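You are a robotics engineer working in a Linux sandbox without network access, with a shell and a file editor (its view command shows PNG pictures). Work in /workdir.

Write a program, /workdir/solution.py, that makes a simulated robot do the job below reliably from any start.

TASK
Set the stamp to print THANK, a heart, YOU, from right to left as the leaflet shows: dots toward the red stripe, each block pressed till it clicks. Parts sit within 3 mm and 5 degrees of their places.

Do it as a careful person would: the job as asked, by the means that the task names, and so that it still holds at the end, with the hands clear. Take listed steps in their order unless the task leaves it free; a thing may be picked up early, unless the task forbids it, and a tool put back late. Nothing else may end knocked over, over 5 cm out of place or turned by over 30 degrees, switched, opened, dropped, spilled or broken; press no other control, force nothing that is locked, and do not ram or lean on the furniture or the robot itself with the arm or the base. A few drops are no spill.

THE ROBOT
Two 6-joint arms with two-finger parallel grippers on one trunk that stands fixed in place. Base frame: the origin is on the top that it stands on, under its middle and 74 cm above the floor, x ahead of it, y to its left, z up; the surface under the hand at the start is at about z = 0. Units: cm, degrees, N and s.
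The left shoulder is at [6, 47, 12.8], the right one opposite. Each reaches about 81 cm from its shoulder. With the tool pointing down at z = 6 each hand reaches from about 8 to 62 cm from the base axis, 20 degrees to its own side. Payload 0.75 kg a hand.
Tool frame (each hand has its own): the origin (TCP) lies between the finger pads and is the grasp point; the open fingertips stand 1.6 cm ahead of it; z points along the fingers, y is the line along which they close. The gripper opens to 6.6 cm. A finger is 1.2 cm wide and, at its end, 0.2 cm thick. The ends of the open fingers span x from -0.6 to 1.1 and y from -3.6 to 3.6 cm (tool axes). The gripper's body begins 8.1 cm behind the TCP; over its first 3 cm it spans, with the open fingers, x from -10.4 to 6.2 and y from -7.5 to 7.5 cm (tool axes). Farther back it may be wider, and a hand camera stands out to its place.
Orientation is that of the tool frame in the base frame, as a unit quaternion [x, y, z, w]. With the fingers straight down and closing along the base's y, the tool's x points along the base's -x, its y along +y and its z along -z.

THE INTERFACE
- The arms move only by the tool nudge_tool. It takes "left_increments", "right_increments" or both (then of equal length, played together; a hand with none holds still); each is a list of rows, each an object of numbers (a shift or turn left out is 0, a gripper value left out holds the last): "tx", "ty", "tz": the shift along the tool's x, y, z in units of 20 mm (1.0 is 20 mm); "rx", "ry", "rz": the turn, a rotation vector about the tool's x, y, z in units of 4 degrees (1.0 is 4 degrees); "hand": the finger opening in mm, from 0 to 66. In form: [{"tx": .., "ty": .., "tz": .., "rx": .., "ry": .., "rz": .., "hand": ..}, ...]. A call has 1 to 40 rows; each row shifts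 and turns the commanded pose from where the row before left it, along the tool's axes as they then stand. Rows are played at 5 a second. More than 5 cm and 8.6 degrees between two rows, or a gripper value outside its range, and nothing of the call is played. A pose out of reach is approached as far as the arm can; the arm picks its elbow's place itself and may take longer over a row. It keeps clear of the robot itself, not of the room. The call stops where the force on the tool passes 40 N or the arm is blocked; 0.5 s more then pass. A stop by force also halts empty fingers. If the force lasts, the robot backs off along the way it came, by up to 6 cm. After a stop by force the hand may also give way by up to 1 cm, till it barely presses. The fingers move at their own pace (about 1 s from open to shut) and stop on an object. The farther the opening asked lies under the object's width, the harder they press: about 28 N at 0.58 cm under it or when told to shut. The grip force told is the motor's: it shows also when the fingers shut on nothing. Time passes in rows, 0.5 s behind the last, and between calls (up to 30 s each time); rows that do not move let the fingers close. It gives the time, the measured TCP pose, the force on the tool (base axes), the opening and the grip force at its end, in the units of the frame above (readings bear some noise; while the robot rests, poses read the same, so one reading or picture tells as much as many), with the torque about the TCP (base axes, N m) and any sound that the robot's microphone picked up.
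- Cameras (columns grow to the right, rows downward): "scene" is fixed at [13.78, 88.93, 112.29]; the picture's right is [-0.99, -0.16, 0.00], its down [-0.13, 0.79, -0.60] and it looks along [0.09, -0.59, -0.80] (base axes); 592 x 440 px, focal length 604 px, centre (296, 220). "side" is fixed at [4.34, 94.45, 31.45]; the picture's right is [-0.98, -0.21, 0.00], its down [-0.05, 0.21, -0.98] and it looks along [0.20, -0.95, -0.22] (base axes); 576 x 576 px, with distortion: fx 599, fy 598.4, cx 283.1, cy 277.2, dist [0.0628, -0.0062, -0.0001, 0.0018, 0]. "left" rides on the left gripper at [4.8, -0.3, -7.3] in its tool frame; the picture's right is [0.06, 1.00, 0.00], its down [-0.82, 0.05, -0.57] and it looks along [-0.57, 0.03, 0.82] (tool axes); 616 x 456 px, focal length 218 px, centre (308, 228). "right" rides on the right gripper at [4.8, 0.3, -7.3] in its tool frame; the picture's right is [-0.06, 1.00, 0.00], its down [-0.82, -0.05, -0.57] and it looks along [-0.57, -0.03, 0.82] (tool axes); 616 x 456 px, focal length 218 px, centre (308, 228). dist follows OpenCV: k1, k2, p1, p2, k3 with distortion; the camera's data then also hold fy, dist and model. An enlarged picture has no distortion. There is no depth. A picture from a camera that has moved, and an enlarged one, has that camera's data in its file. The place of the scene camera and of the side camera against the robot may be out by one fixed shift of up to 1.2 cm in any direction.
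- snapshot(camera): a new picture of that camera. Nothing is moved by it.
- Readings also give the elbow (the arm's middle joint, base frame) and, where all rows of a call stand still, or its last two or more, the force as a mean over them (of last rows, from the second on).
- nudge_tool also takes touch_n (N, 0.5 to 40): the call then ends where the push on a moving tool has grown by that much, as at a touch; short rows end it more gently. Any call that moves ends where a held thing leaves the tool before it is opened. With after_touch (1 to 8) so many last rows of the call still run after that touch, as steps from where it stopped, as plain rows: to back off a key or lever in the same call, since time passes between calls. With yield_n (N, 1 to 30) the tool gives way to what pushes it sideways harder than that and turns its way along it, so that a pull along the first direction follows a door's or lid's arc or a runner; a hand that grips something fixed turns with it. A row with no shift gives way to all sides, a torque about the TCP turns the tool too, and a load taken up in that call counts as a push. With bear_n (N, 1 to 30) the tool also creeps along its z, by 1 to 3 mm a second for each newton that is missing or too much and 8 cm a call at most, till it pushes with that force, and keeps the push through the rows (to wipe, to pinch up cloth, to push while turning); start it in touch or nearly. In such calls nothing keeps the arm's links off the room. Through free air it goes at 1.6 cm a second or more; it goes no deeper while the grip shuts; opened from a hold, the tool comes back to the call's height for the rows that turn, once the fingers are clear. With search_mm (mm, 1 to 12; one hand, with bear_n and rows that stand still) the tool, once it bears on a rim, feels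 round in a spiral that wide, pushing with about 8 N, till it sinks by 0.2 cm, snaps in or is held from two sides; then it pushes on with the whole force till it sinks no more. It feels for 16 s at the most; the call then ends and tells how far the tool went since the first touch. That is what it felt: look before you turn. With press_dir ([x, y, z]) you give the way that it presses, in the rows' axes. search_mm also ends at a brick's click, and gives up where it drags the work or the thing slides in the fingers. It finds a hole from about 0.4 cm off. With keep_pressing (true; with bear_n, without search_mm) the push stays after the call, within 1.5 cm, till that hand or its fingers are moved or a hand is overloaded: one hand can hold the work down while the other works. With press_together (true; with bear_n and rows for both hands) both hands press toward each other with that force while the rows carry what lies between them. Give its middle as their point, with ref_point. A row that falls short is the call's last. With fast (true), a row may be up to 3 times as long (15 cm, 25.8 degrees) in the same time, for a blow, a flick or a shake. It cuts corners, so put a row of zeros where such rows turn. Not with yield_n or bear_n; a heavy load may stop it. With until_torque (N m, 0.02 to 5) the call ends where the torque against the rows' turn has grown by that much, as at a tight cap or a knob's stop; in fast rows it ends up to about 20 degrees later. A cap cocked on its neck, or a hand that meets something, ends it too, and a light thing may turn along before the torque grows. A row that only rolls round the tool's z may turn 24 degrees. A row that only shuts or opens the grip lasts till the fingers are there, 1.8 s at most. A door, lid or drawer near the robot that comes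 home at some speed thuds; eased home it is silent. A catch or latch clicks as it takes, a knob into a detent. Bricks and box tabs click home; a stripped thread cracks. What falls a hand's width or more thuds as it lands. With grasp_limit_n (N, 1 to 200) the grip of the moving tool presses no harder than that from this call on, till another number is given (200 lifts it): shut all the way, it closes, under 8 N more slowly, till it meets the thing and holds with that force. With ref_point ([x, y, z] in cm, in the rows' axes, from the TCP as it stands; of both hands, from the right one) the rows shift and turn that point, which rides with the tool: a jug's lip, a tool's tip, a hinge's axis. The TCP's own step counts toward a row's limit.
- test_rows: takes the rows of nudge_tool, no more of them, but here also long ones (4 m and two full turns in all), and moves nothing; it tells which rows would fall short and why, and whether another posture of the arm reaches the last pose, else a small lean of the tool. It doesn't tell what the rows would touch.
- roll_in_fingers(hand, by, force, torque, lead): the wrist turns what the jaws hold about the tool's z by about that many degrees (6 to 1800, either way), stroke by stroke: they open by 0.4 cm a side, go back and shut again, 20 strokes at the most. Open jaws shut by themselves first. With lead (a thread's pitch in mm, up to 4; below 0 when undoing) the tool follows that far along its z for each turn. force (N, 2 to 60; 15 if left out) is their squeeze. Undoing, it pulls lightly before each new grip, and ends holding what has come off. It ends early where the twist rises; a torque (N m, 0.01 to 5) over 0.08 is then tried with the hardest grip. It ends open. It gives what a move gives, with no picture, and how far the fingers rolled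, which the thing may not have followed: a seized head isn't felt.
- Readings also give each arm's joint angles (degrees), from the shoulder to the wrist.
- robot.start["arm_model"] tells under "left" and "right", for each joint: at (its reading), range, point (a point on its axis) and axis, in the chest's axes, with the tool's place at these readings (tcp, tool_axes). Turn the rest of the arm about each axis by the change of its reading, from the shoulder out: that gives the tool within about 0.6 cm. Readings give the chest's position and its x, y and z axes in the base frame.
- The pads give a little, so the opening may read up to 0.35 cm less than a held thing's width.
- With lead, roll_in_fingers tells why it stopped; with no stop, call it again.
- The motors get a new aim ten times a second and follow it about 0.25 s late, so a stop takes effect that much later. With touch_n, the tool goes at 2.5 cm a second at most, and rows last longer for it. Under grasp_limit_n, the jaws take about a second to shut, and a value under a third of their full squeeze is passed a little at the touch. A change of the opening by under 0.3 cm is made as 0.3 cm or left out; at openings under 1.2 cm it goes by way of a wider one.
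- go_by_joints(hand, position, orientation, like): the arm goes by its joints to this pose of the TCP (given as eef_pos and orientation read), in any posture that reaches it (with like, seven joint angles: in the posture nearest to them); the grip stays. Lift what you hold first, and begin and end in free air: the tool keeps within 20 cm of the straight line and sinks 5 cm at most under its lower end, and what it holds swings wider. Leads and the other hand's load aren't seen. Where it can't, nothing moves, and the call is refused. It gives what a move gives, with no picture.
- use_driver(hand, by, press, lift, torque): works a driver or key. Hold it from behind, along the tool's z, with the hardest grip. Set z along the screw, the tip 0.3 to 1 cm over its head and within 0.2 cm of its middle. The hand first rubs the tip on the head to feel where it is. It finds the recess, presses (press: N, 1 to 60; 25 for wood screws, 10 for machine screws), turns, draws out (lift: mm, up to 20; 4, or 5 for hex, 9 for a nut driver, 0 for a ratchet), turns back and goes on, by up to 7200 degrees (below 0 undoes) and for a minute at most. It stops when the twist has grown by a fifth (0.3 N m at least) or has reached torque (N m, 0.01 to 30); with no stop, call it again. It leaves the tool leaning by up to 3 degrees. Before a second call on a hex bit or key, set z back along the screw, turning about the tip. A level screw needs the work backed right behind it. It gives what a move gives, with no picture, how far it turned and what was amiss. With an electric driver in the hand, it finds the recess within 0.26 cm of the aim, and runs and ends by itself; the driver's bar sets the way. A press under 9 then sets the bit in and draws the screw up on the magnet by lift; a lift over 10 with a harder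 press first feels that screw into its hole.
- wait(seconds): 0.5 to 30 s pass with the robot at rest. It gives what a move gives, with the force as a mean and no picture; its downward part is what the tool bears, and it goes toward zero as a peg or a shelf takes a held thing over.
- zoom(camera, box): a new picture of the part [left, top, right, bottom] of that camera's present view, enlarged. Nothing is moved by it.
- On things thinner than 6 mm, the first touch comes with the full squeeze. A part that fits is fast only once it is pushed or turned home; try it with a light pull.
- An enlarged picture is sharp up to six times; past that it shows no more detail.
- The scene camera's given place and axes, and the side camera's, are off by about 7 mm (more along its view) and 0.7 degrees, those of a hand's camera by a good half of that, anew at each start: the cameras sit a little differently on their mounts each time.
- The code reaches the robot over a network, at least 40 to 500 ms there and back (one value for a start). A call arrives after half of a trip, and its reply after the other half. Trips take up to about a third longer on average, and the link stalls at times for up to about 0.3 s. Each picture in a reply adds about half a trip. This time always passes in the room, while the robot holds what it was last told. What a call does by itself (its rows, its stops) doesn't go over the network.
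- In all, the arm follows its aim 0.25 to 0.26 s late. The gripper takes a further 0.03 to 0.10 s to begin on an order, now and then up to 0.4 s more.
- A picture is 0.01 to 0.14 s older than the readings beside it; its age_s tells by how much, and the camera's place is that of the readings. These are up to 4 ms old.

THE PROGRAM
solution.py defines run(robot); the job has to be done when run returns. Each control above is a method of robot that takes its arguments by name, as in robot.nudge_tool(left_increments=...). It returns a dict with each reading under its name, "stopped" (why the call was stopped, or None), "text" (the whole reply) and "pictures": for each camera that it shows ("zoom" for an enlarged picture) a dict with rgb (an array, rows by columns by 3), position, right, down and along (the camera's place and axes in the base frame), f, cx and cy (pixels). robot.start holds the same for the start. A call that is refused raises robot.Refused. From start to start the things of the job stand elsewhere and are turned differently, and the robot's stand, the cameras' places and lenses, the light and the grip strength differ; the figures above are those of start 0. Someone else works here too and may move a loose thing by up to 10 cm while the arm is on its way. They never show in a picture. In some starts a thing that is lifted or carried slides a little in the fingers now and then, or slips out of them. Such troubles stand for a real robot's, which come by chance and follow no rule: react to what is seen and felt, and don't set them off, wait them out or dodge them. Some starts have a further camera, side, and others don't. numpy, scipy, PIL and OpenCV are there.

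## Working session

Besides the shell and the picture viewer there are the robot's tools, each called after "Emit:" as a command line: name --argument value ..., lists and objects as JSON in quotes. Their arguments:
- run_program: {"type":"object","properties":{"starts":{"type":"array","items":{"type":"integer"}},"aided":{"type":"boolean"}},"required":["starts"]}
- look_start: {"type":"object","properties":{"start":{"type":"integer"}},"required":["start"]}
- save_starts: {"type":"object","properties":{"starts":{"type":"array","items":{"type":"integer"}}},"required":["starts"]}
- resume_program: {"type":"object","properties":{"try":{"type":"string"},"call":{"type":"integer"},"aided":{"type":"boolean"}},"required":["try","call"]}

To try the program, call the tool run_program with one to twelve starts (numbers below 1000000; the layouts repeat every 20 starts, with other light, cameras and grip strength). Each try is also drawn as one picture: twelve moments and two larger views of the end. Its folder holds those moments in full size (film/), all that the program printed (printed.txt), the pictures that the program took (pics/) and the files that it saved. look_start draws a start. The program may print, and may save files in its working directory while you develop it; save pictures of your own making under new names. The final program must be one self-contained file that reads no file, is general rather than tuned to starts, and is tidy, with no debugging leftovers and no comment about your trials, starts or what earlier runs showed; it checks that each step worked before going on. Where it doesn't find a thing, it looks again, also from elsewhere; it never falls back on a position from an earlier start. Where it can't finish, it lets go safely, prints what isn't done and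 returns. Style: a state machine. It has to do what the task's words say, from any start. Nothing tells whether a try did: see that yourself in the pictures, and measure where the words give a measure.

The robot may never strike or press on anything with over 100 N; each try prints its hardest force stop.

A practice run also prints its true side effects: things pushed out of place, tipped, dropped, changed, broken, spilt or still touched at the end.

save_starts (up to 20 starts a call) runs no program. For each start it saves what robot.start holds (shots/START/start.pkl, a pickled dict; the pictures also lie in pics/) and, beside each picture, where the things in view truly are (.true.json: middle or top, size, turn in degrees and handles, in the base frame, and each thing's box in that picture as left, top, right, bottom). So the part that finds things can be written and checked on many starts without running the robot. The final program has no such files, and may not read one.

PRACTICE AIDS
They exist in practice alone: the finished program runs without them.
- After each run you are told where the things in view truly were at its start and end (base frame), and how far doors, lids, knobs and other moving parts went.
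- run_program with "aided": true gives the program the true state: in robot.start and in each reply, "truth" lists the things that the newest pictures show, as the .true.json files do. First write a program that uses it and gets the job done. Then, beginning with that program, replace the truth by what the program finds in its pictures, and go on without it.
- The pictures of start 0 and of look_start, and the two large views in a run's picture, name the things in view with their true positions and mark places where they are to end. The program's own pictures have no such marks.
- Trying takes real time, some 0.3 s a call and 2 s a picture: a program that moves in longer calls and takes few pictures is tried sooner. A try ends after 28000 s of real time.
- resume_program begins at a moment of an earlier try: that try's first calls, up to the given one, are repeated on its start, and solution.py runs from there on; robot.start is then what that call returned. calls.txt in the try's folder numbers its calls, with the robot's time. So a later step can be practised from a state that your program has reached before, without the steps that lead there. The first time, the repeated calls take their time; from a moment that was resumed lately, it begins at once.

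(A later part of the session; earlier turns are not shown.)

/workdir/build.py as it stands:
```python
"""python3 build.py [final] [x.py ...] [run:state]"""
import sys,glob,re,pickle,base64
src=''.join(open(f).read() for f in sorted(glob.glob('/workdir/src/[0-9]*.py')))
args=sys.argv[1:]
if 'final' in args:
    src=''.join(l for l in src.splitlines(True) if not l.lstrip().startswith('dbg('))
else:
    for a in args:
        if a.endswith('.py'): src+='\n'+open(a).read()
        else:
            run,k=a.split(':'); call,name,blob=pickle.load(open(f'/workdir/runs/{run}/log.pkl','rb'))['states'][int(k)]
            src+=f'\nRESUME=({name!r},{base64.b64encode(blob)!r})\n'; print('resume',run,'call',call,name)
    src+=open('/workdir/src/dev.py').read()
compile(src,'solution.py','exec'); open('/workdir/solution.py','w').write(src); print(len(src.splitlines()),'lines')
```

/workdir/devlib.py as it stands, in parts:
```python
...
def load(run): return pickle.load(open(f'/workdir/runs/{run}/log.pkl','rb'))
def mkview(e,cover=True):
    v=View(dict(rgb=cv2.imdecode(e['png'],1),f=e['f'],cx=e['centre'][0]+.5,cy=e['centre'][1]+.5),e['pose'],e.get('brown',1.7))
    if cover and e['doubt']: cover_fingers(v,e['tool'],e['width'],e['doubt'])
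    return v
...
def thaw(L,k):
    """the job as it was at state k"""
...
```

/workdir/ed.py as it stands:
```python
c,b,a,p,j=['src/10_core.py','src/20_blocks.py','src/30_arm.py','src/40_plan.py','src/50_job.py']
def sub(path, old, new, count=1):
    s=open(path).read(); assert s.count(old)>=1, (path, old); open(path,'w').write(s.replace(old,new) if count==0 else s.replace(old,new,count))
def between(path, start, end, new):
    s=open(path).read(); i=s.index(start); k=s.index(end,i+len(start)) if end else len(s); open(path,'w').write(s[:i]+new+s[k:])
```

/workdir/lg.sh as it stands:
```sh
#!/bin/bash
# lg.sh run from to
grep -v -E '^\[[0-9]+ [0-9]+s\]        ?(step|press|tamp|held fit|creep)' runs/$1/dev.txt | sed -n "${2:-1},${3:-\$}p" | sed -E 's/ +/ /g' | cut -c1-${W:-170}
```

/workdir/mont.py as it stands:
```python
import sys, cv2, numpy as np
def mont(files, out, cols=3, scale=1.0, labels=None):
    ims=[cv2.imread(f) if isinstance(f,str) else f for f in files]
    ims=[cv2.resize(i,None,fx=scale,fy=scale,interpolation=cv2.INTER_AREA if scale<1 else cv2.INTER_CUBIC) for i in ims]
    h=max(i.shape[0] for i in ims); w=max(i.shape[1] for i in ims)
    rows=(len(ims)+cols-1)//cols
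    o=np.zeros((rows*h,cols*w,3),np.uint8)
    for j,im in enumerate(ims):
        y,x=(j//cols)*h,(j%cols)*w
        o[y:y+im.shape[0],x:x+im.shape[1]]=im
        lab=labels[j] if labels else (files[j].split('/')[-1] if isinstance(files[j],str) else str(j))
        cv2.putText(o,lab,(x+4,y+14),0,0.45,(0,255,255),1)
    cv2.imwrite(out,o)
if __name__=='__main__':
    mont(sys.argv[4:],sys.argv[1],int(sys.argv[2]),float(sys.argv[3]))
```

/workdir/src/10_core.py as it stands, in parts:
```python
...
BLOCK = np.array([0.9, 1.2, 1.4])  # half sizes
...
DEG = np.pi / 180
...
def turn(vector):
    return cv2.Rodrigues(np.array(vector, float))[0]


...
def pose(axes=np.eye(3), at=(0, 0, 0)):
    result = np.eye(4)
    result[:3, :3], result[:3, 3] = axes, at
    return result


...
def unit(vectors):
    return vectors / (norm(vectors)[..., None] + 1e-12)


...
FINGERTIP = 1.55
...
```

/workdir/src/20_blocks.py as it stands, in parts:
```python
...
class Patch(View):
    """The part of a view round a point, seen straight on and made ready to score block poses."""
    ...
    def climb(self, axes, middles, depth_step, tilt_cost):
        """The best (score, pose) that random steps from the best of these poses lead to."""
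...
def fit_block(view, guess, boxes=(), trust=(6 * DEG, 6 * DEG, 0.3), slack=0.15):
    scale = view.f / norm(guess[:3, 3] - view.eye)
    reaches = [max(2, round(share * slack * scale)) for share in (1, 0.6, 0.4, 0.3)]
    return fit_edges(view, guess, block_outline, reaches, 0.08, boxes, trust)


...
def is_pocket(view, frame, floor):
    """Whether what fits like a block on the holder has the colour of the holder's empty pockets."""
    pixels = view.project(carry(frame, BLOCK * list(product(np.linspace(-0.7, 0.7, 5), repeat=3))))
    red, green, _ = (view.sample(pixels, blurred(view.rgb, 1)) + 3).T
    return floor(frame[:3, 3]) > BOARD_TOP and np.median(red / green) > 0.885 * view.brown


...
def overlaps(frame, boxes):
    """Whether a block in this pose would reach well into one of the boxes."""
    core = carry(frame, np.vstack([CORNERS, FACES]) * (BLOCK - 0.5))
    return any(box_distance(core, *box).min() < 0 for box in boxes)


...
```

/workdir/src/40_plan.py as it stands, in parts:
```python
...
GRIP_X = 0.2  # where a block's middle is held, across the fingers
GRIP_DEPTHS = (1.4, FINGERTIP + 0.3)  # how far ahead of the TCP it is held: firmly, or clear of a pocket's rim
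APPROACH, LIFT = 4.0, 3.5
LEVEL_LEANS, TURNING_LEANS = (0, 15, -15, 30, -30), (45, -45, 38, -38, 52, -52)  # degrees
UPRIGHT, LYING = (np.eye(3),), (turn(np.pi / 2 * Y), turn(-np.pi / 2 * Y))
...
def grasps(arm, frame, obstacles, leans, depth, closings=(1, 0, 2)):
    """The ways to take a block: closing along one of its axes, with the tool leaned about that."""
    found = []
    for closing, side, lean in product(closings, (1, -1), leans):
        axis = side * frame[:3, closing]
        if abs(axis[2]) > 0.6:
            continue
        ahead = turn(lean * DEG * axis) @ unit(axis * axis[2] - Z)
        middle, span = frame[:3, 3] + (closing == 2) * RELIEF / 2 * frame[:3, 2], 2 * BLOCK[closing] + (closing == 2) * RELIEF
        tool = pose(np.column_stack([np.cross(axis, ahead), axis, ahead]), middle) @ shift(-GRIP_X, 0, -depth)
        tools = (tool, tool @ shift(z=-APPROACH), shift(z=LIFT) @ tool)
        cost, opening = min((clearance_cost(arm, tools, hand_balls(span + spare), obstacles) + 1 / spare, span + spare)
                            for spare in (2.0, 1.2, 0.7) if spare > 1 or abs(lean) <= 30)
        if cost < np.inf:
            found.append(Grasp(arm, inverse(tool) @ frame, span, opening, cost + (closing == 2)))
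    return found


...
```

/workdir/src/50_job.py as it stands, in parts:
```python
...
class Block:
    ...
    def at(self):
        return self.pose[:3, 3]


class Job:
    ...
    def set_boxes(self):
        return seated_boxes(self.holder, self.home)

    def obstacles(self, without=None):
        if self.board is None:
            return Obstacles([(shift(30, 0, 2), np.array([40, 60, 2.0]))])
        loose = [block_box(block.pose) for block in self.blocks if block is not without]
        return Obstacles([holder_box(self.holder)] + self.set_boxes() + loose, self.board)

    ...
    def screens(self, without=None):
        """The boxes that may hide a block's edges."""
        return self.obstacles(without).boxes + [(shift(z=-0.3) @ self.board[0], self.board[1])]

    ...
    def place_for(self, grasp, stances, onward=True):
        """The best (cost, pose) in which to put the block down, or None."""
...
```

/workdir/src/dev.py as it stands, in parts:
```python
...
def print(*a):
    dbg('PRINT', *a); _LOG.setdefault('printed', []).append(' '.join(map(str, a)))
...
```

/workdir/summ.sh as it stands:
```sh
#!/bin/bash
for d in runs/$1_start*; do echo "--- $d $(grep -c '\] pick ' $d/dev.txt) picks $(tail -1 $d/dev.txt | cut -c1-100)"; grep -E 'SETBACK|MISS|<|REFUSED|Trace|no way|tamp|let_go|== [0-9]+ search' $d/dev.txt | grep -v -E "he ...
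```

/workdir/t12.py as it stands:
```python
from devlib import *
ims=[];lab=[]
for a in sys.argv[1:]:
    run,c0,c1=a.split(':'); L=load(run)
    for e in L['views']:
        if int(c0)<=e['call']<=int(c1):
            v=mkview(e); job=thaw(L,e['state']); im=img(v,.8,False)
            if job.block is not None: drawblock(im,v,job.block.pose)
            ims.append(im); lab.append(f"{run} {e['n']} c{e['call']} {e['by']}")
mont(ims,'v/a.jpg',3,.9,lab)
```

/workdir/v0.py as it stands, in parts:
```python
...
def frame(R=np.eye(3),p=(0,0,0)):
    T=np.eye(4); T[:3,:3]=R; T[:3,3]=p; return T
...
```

```bash
cd /workdir && ./summ.sh 016; n=$(./lg.sh 016_start46 | grep -n "drop over" | head -1 | cut -d: -f1); ./lg.sh 016_start46 $((n-3)) $((n+45))
```

```text
--- runs/016_start41 36 picks [1443 2312s] PRINT All nine blocks are set, and each has clicked.
      5 == search
      1 == tamp
      2 MISS
      2 SETBACK enter the block isn't in the fingers as it should be
      1 SETBACK line_up the block isn't in the fingers as it should be
      2 SETBACK put_down the block isn't in the fingers as it should be
      8 no way
--- runs/016_start42 33 picks [1404 1993s] PRINT All nine blocks are set, and each has clicked.
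      5 == search
      1 == tamp
      1 MISS
      2 SETBACK enter the block isn't in the fingers as it should be
      1 SETBACK line_up the block isn't in the fingers as it should be
      2 SETBACK put_down the block isn't in the fingers as it should be
--- runs/016_start43 38 picks [1520 2212s] PRINT All nine blocks are set, and each has clicked.
      1 == let_go
      4 == search
      1 == tamp
      2 SETBACK enter the block isn't in the fingers as it should be
      1 SETBACK enter the holder isn't where it was
      1 SETBACK line_up the block isn't in the fingers as it should be
      1 SETBACK plan no way to take the block was found
      2 SETBACK put_down the block isn't in the fingers as it should be
--- runs/016_start46 5 picks [466 733s] PRINT Not done: not set: H, A, N, K, heart, Y, O, U (no way to take the block was found)
      1 == search
      1 PRINT Not done: not set: H, A, N, K, heart, Y, O, U (no way to take the block was found)
      1 SETBACK enter the block isn't in the fingers as it should be
     15 SETBACK plan no way to take the block was found
      1 SETBACK put_down the block isn't in the fingers as it should be
--- runs/016_start47 36 picks [1498 2183s] PRINT All nine blocks are set, and each has clicked.
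      5 == search
      1 == tamp
      5 MISS
      2 SETBACK enter the block isn't in the fingers as it should be
      1 SETBACK line_up the block isn't in the fingers as it should be
      2 SETBACK put_down the block isn't in the fingers as it should be
--- runs/016_start50 40 picks [1503 2028s] PRINT All nine blocks are set, and each has clicked.
      4 == search
      1 == tamp
      2 MISS
      1 SETBACK carry_on the block isn't in the fingers as it should be
      1 SETBACK enter the block isn't in the fingers as it should be
      1 SETBACK line_up the block isn't in the fingers as it should be
      2 SETBACK put_down the block isn't in the fingers as it should be
      2 no way
--- runs/016_start53 41 picks [1545 2538s] PRINT All nine blocks are set, and each has clicked.
      6 == search
      2 == tamp
      3 MISS
      2 SETBACK enter the block isn't in the fingers as it should be
      1 SETBACK line_up the block isn't in the fingers as it should be
      2 SETBACK put_down the block isn't in the fingers as it should be
--- runs/016_start54 32 picks [1283 2113s] PRINT All nine blocks are set, and each has clicked.
      4 == search
      2 == tamp
      1 MISS
      2 SETBACK enter the block isn't in the fingers as it should be
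      1 SETBACK line_up the block isn't in the fingers as it should be
      2 SETBACK put_down the block isn't in the fingers as it should be
      2 no way
[367 592s] holder 105 [18.81 -2.01 2.98] [ 0.12 0.14 -89.58] 0.98 334
[368 592s] held 106 [ 0.21 -0. 1.86] moved [ 0. 0. -0.] [-0.04 0.01 0.07]
[368 592s] == 79 enter
[368 592s] INJECT ('drop over the pocket', 1)
[378 603s] holder 107 [18.78 -2.02 2.98] [ 0.16 0.15 -89.56] 0.92 132
[379 603s] SETBACK enter the block isn't in the fingers as it should be
[379 603s] == 80 recover
[381 606s] == 82 examine
[384 608s] view 109 nothing at [18.83 -8.65 4.2 ]
[387 612s] view 110 H [19.02 -8.65 3.74] [ 0.5 -0.02 0.86] tilt 30 H
[387 612s] SETBACK plan no way to take the block was found
[387 612s] == 85 recover
[388 615s] == 87 examine
[391 618s] view 111 nothing at [19.02 -8.65 3.74]
[394 622s] view 112 H [19.05 -8.66 3.75] [ 0.5 -0.03 0.87] tilt 30 H
[394 622s] SETBACK plan no way to take the block was found
[394 622s] == 90 recover
[395 626s] == 92 examine
[398 630s] view 113 nothing at [19.05 -8.66 3.75]
[401 634s] view 114 H [19.06 -8.64 3.76] [ 0.5 -0.02 0.87] tilt 30 H
[401 634s] SETBACK plan no way to take the block was found
[401 634s] == 95 recover
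[402 637s] == 97 examine
[405 641s] view 115 nothing at [19.06 -8.64 3.76]
[408 645s] view 116 H [19.02 -8.65 3.77] [ 0.5 -0.03 0.87] tilt 30 H
[408 645s] SETBACK plan no way to take the block was found
[408 645s] == 100 recover
[409 648s] == 102 examine
[412 651s] view 117 H [19.13 -8.67 3.68] [ 0.48 -0.02 0.88] tilt 29 H
[412 651s] SETBACK plan no way to take the block was found
[412 651s] == 105 recover
[413 655s] == 107 examine
[416 657s] view 118 H [19.12 -8.66 3.65] [ 0.48 -0.01 0.88] tilt 29 H
[416 657s] SETBACK plan no way to take the block was found
[416 657s] == 110 recover
[417 661s] == 112 examine
[420 662s] view 119 nothing at [19.12 -8.66 3.65]
[423 666s] view 120 H [19.04 -8.65 3.79] [ 0.5 -0.03 0.87] tilt 30 H
[423 666s] SETBACK plan no way to take the block was found
[423 666s] == 115 recover
[424 670s] == 117 examine
[427 673s] view 121 nothing at [19.04 -8.65 3.79]
[430 677s] view 122 H [19.06 -8.64 3.78] [ 0.5 -0.03 0.87] tilt 30 H
[430 677s] SETBACK plan no way to take the block was found
[430 677s] == 120 recover
[431 680s] == 122 examine
[434 684s] view 123 H [19.17 -8.64 3.64] [ 0.48 -0.02 0.88] tilt 29 H
[434 684s] SETBACK plan no way to take the block was found
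[434 684s] == 125 recover
```

```bash
cd /workdir && python3 t12.py 016_start46:378:402
```

```text
(no output)
```

View /workdir/v/a.jpg

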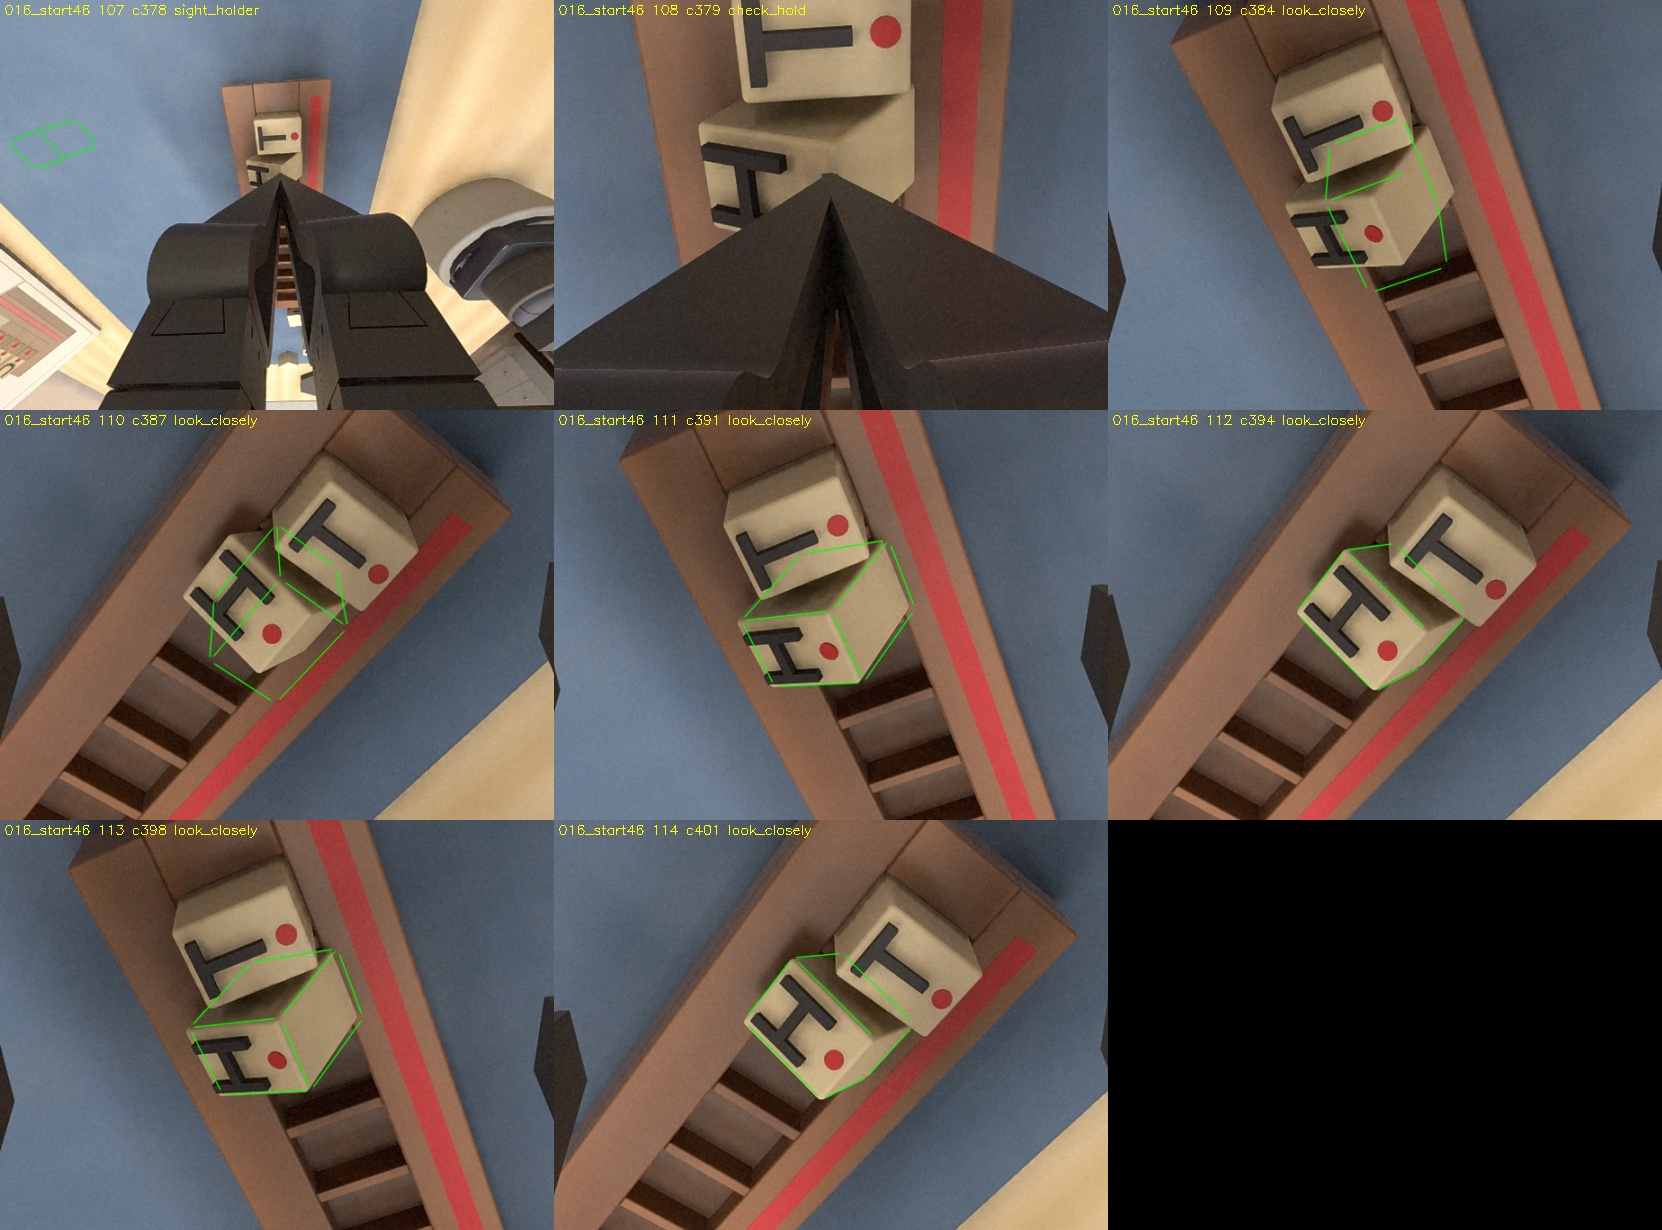

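```bash
cd /workdir && cat > t25.py <<'E'
from devlib import *
L=load('016_start46'); k=[i for i,s in enumerate(L['states']) if s[1]=='plan' and s[0]>=387][1]; job=thaw(L,k); b=job.block
for depth in (1.4,1.85,2.2):
    g=[g for arm in job.arms for g in grasps(arm,b.pose,job.obstacles(b),LEVEL_LEANS+TURNING_LEANS,depth)]
    print(depth,[(x.arm.side,x.span,round(x.opening,1),round(x.cost,1), job.place_for(x,UPRIGHT) is not None) for x in g])
e=L['views'][111]; v=mkview(e); job=thaw(L,e['state']); b=job.block
sc,g=Patch(v,b.at,10).climb(b.pose[None,:3,:3],b.at[None],.1,.3); f=fit_block(v,g,job.screens(b)); print(sc,f.share,f.count,is_pocket(v,f.pose,job.floor),overlaps(f.pose,job.set_boxes()))
f=fit_block(v,b.pose,job.screens(b)); print(f.share,f.count)
E
python3 t25.py
```

```text
1.4 []
1.85 []
2.2 [('right', np.float64(2.4), np.float64(3.6), np.float64(2.5), True), ('right', np.float64(2.4), np.float64(3.6), np.float64(2.4), True)]
0.3182364332806563 0.7647058823529411 130 False False
0.7529411764705882 128
```

```bash
cd /workdir && python3 - <<'E'
from ed import *
sub(p,'''GRIP_DEPTHS = (1.4, FINGERTIP + 0.3)  # how far ahead of the TCP it is held: firmly, or clear of a pocket's rim''','''GRIP_DEPTHS = (1.4, 1.85, 2.2)  # how far ahead of the TCP it is held: firmly, clear of a pocket's rim, by its top''')
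sub(p,'''        if abs(axis[2]) > 0.6:
            continue
        ahead = turn(lean * DEG * axis) @ unit(axis * axis[2] - Z)
''','''        ahead = turn(lean * DEG * axis) @ unit(axis * axis[2] - Z)
        if abs(axis[2]) > 0.6 or FINGERTIP - depth + np.abs(ahead @ frame[:3, :3]) @ BLOCK < 0.5:
            continue
''')
E
cat > t26.py <<'E'
from devlib import *
import os
from collections import defaultdict
tot=defaultdict(list)
for d in sorted(glob.glob('runs/%s_start*'%sys.argv[1])):
    run=os.path.basename(d); L=load(run); last=None; out=[]
    for e in L['views']:
        t=e['truth'].get('brown type holder')
        if not t: continue
        c=np.r_[t['centre'][:2],t['yaw']]
        if last is None: first=c
        elif np.abs(c-last).max()>.01:
            names=[s[1] for s in L['states'][laststate:e['state']+1]]
            out.append((thaw(L,laststate).home,'/'.join(n for n in names if n in('enter','press','tamp','pick')),np.round(c-last,1).tolist()))
        last=c; laststate=e['state']
    print(run,last-first,out)
E
python3 t26.py 013
```

```text
013_start13 [0.3 0.  1. ] [(0, 'enter/press/pick', [0.1, 0.0, 0.0]), (1, 'enter', [0.0, 0.1, 0.0]), (1, 'enter/press/pick', [0.1, 0.2, 1.0]), (2, 'enter/press/pick', [0.0, -0.1, 0.0]), (3, 'enter/press/pick', [0.1, 0.0, 0.0]), (4, 'enter/press/pick', [0.0, -0.1, 0.0]), (7, 'enter/press/pick', [0.0, -0.1, 0.0])]
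013_start14 [0.2 0.3 0. ] [(0, 'enter/press/pick', [0.1, 0.1, 0.0]), (1, 'enter/press/pick', [0.0, 0.1, 0.0]), (2, 'enter/press/pick', [0.1, 0.1, 0.0])]
013_start15 [0.2 0.  0. ] [(0, 'enter/press/pick', [0.0, 0.1, 0.0]), (1, 'enter/press/pick', [0.1, 0.0, 0.0]), (3, 'enter/press/pick', [0.0, -0.1, 0.0]), (5, 'enter/press/pick', [0.1, 0.0, 0.0])]
013_start16 [ 0.2 -0.2  0. ] [(0, 'enter/press/pick', [0.0, 0.1, 0.0]), (1, 'enter/press/pick', [0.0, 0.1, 0.0]), (2, 'enter/press/pick', [0.1, -0.1, 0.0]), (3, 'enter/press/pick', [0.0, -0.1, 0.0]), (5, 'enter/press/pick', [0.0, -0.1, 0.0]), (6, 'enter/press/pick', [0.1, 0.0, 0.0]), (8, 'enter/press', [0.0, -0.1, 0.0])]
013_start17 [ 0.1 -0.4  0. ] [(0, 'enter/press/pick', [0.0, -0.1, 0.0]), (1, 'enter/press/pick', [-0.1, 0.0, 0.0]), (2, 'enter/press/pick', [0.1, 0.1, 0.0]), (3, 'enter/press/pick', [0.0, -0.1, 0.0]), (4, 'enter/press/pick', [0.0, 0.1, 0.0]), (5, 'enter', [0.0, -0.1, 0.0]), (6, 'enter/press/pick', [0.0, -0.1, 0.0]), (7, 'enter/press/pick', [0.1, -0.1, 0.0]), (8, 'enter/press', [0.0, -0.1, 0.0])]
013_start18 [ 0.2 -0.4  0. ] [(1, 'enter/press/pick', [0.0, -0.1, 0.0]), (3, 'enter/press/pick', [0.1, -0.1, 0.0]), (5, 'enter/press/pick', [0.0, -0.1, 0.0]), (7, 'enter/press/pick', [0.1, 0.0, 0.0]), (8, 'enter/press', [0.0, -0.1, 0.0])]
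013_start19 [0.1 0.1 0. ] [(0, 'enter/press/pick', [0.0, 0.1, 0.0]), (1, 'enter/press/pick', [0.1, 0.1, 0.0]), (7, 'enter/press/pick', [0.0, -0.1, 0.0])]
013_start21 [0.2 0.1 0. ] [(0, 'enter/press/pick', [0.1, 0.2, 0.0]), (1, 'enter/press/pick', [0.0, 0.1, 0.0]), (3, 'enter/press/pick/pick/pick/pick/pick/pick/pick/pick/pick', [0.0, 0.1, 1.0]), (4, 'enter/press/pick', [0.0, -0.1, 0.0]), (6, 'enter/press/pick', [0.1, -0.1, 0.0]), (7, 'enter/press/pick', [0.0, 0.0, -1.0]), (8, 'enter/press', [0.0, -0.1, 0.0])]
013_start23 [ 0.1 -0.2  0. ] [(0, 'enter/press/pick', [0.0, 0.1, 0.0]), (3, 'enter/press/pick', [0.0, -0.1, 0.0]), (5, 'enter/press/pick', [0.0, -0.1, 0.0]), (7, 'enter/press/pick', [0.1, -0.1, 0.0])]
013_start24 [0.2 0.2 0. ] [(0, 'enter/press/pick', [0.0, 0.1, 0.0]), (2, 'enter/press/pick', [0.1, 0.1, 0.0]), (3, 'enter/press/pick/pick/pick', [0.0, -0.1, 0.0]), (4, 'enter/press/pick', [0.0, 0.1, 0.0]), (6, 'enter/press/pick', [0.1, 0.1, 0.0]), (8, 'enter', [0.0, -0.1, 0.0])]
013_start29 [0.2 0.1 0. ] [(0, 'enter/press/pick', [0.0, 0.1, 0.0]), (1, 'enter/press/pick', [0.0, -0.1, 0.0]), (2, 'enter/press/pick', [0.1, 0.2, 0.0]), (5, 'enter', [0.0, -0.2, 0.0]), (6, 'enter/press/pick', [0.1, 0.1, 0.0]), (7, 'enter/press/pick', [0.0, 0.1, 0.0]), (8, 'enter/press', [0.0, -0.1, 0.0])]
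013_start32 [ 0.2 -0.3  0. ] [(1, 'enter/press/pick', [0.1, 0.0, 0.0]), (2, 'enter/press/pick', [0.0, 0.1, 0.0]), (3, 'enter/press/pick', [0.0, -0.1, 0.0]), (4, 'enter/press/pick', [0.0, -0.1, 0.0]), (5, 'enter/press/pick/pick', [0.1, 0.0, 0.0]), (6, 'enter/press/pick', [-0.1, -0.1, 1.0]), (8, 'enter', [0.1, 0.0, 0.0]), (8, 'enter/press', [0.0, -0.1, -1.0])]
```

View /workdir/runs/016_start46/film.png

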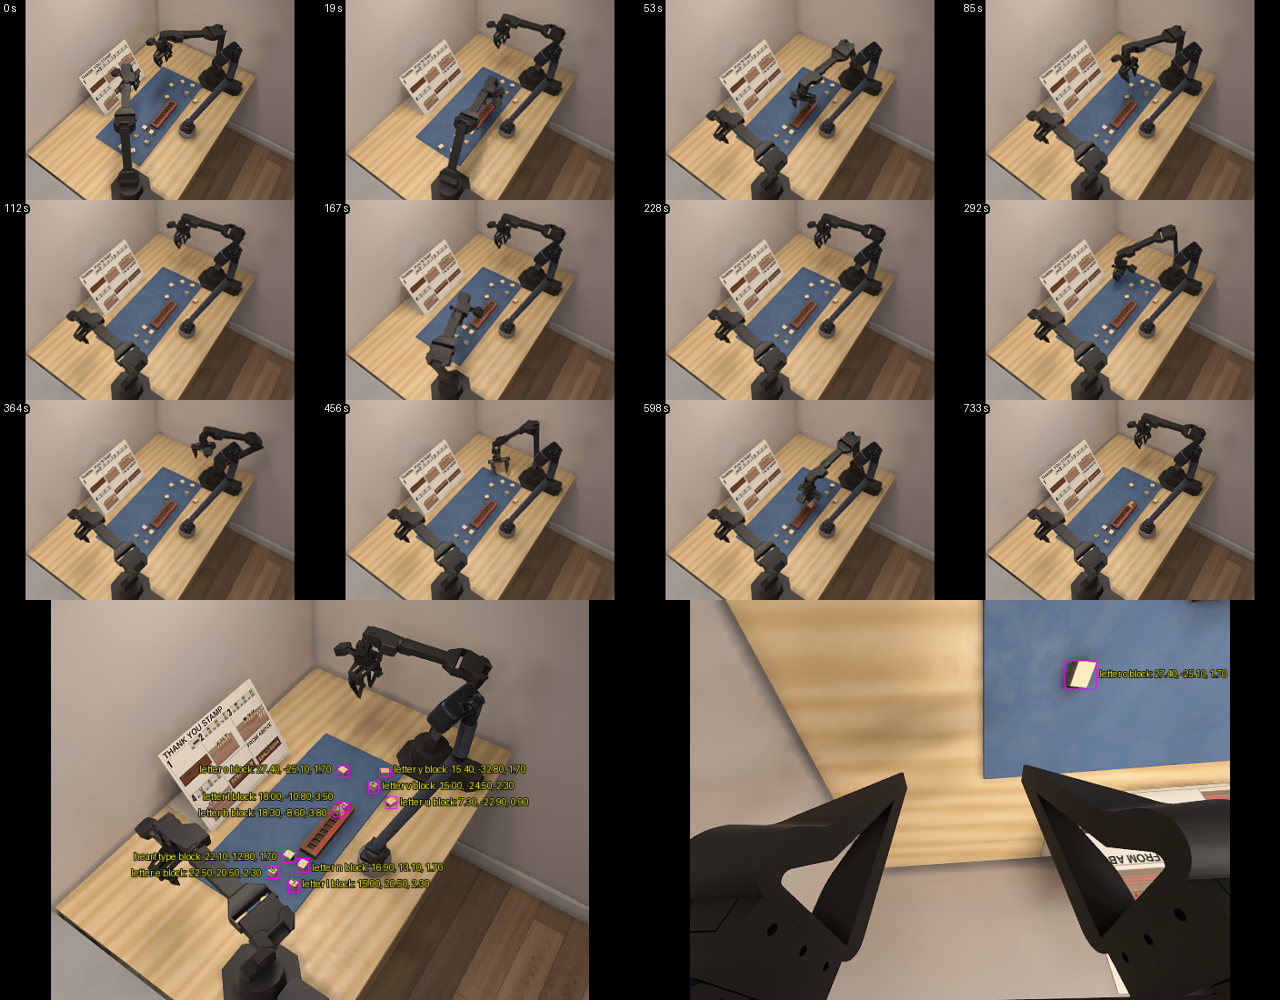

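```bash
cd /workdir && for r in 013_start18 013_start14; do awk '/== [0-9]+ enter/{n++} n==2||n==6' runs/$r/dev.txt | grep -E "step|press |SET" | sed -E 's/ +/ /g' | cut -c1-110; done
```

```text
[287 485s] step 2.45 [ 1.43 -0.01 24.31] [-1.6 -1.5 2.2]
[288 486s] step 2.1 [-0.09 0.58 22.46] [0.1 2. 4.2]
[289 487s] step 1.75 [-0.36 1.11 18.06] [-0.6 2. 3.2]
[290 488s] step 1.4 [ 1.04 0.42 13.88] [0.4 3.2 3.4]
[291 490s] step 1.05 [ 0.54 0.5 10.54] [0.8 2. 3.8]
[294 493s] step 0.7 [ 0.32 -0.76 4.9 ] [ 2.9 11.4 -1.6]
[295 494s] step 0.35 [-1.26 -0.24 3.81] [1.4 2.2 3.7]
[296 495s] step -0.0 [ 0.6 -0.6 0.61] [-1. -2.1 3.1]
[297 496s] step -0.35 [-0.17 -0.16 -2.49] [-0.7 2.7 3.4]
[298 498s] step -0.55 [-0.47 -0.44 -3.59] [-1. 2.4 2.7]
[299 499s] press 0.85 [-0.18 1.01 -6.21] [-0.5 1.5 3.2] False
[300 500s] press 1.1 [-0.05 0.79 -8.13] [0.2 6.7 8.8] False
[301 501s] press 1.35 [-0.04 0.98 -8.25] [-0.1 5.8 9.8] False
[302 502s] press 1.6 [-0.02 0.98 -8.37] [-0.5 3.3 14.3] False
[303 504s] press 1.85 [ 0. 0.97 -8.39] [-0.9 3.2 16. ] False
[304 505s] press 2.1 [-0.48 0.87 -9.1 ] [-0.8 1.7 17.2] True
[308 511s] SET H
[609 962s] step 2.45 [ 0.48 -0.49 24.49] [ 3. -8.8 1.2]
[610 964s] step 2.1 [-0.5 0.22 22.27] [ 0.8 -1.9 3.5]
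[611 965s] step 1.75 [-0.85 0.44 18.05] [1.2 1.6 3.4]
[612 966s] step 1.4 [ 0.48 0.53 14.57] [ 1.5 -1.5 4.1]
[613 967s] step 1.05 [ 0.49 -0.14 10.46] [ 1.2 -0.5 3.8]
[616 970s] step 0.7 [-1.73 -0.43 6.09] [-2.6 8.9 -0.2]
[617 971s] step 0.35 [1.57 0.42 3.51] [-0.7 4.6 1. ]
[618 972s] step -0.0 [-0.71 -0.71 -1.17] [-0.4 -3.2 1.8]
[619 973s] step -0.35 [-0.31 -0.55 -2.98] [-2.2 6.5 0.6]
[620 974s] press 0.85 [-0.52 -0.16 -7.57] [-0.4 -2.7 4.3] False
[621 976s] press 1.1 [-0.44 -0.16 -8.77] [-0.4 -0.2 6.4] False
[622 977s] press 1.35 [-0.34 -0.36 -8.87] [-1.3 0.4 9.9] False
[623 978s] press 1.6 [-0.37 -0.56 -8.98] [-0.9 0.2 14. ] False
[624 979s] press 1.85 [-0.28 -0.64 -9.1 ] [-0.7 1. 19.1] False
[625 980s] press 2.1 [-0.51 -0.43 -9.91] [-2.1 0.5 18.2] True
[629 986s] SET heart
[246 486s] step 2.45 [ 1.03 1.38 24.93] [1.2 0.2 2.2]
[247 487s] step 2.1 [ 0.34 -0.38 21.23] [0.4 1.1 3. ]
[248 489s] step 1.75 [ 0.39 -0.74 16.06] [1.3 3.9 1.6]
[249 490s] step 1.4 [-0.07 -0.48 15.57] [0.9 0.1 3.2]
[250 491s] step 1.05 [-0.27 -0.24 12.26] [2.2 0. 3.1]
[253 494s] step 0.7 [0.36 1.19 7.01] [0.9 0.8 2.7]
[254 496s] step 0.35 [-0.13 0.04 4.26] [-0.1 1.6 3.6]
[255 497s] step -0.0 [ 0.15 -0.02 -0.44] [0.1 0.9 3.1]
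[256 498s] step -0.35 [-0.01 -0.36 -1.54] [-0.9 0.2 7.6]
[257 500s] step -0.55 [ 0.67 -0.33 -5.94] [0.1 1. 3.2]
[258 501s] press 0.85 [-0.83 -0.36 -8.43] [-3.3 -3.8 4.2] False
[259 503s] press 1.1 [-0.04 -0.37 -8.42] [-7.2 -9.7 5.3] False
[260 504s] press 1.35 [ 0.09 0.52 -8.94] [-1. -0.9 14.1] False
[261 505s] press 1.6 [ 0.21 0.71 -9.16] [-0.3 -1.8 16.6] False
[262 507s] press 1.85 [ 0.32 1.1 -9.47] [-2.7 -3.6 18. ] False
[263 508s] press 2.1 [ 0.15 1.31 -10.7 ] [-3. -3. 21.3] True
[267 515s] SET T
```

```bash
cd /workdir && python3 build.py
```

```text
1963 lines
```

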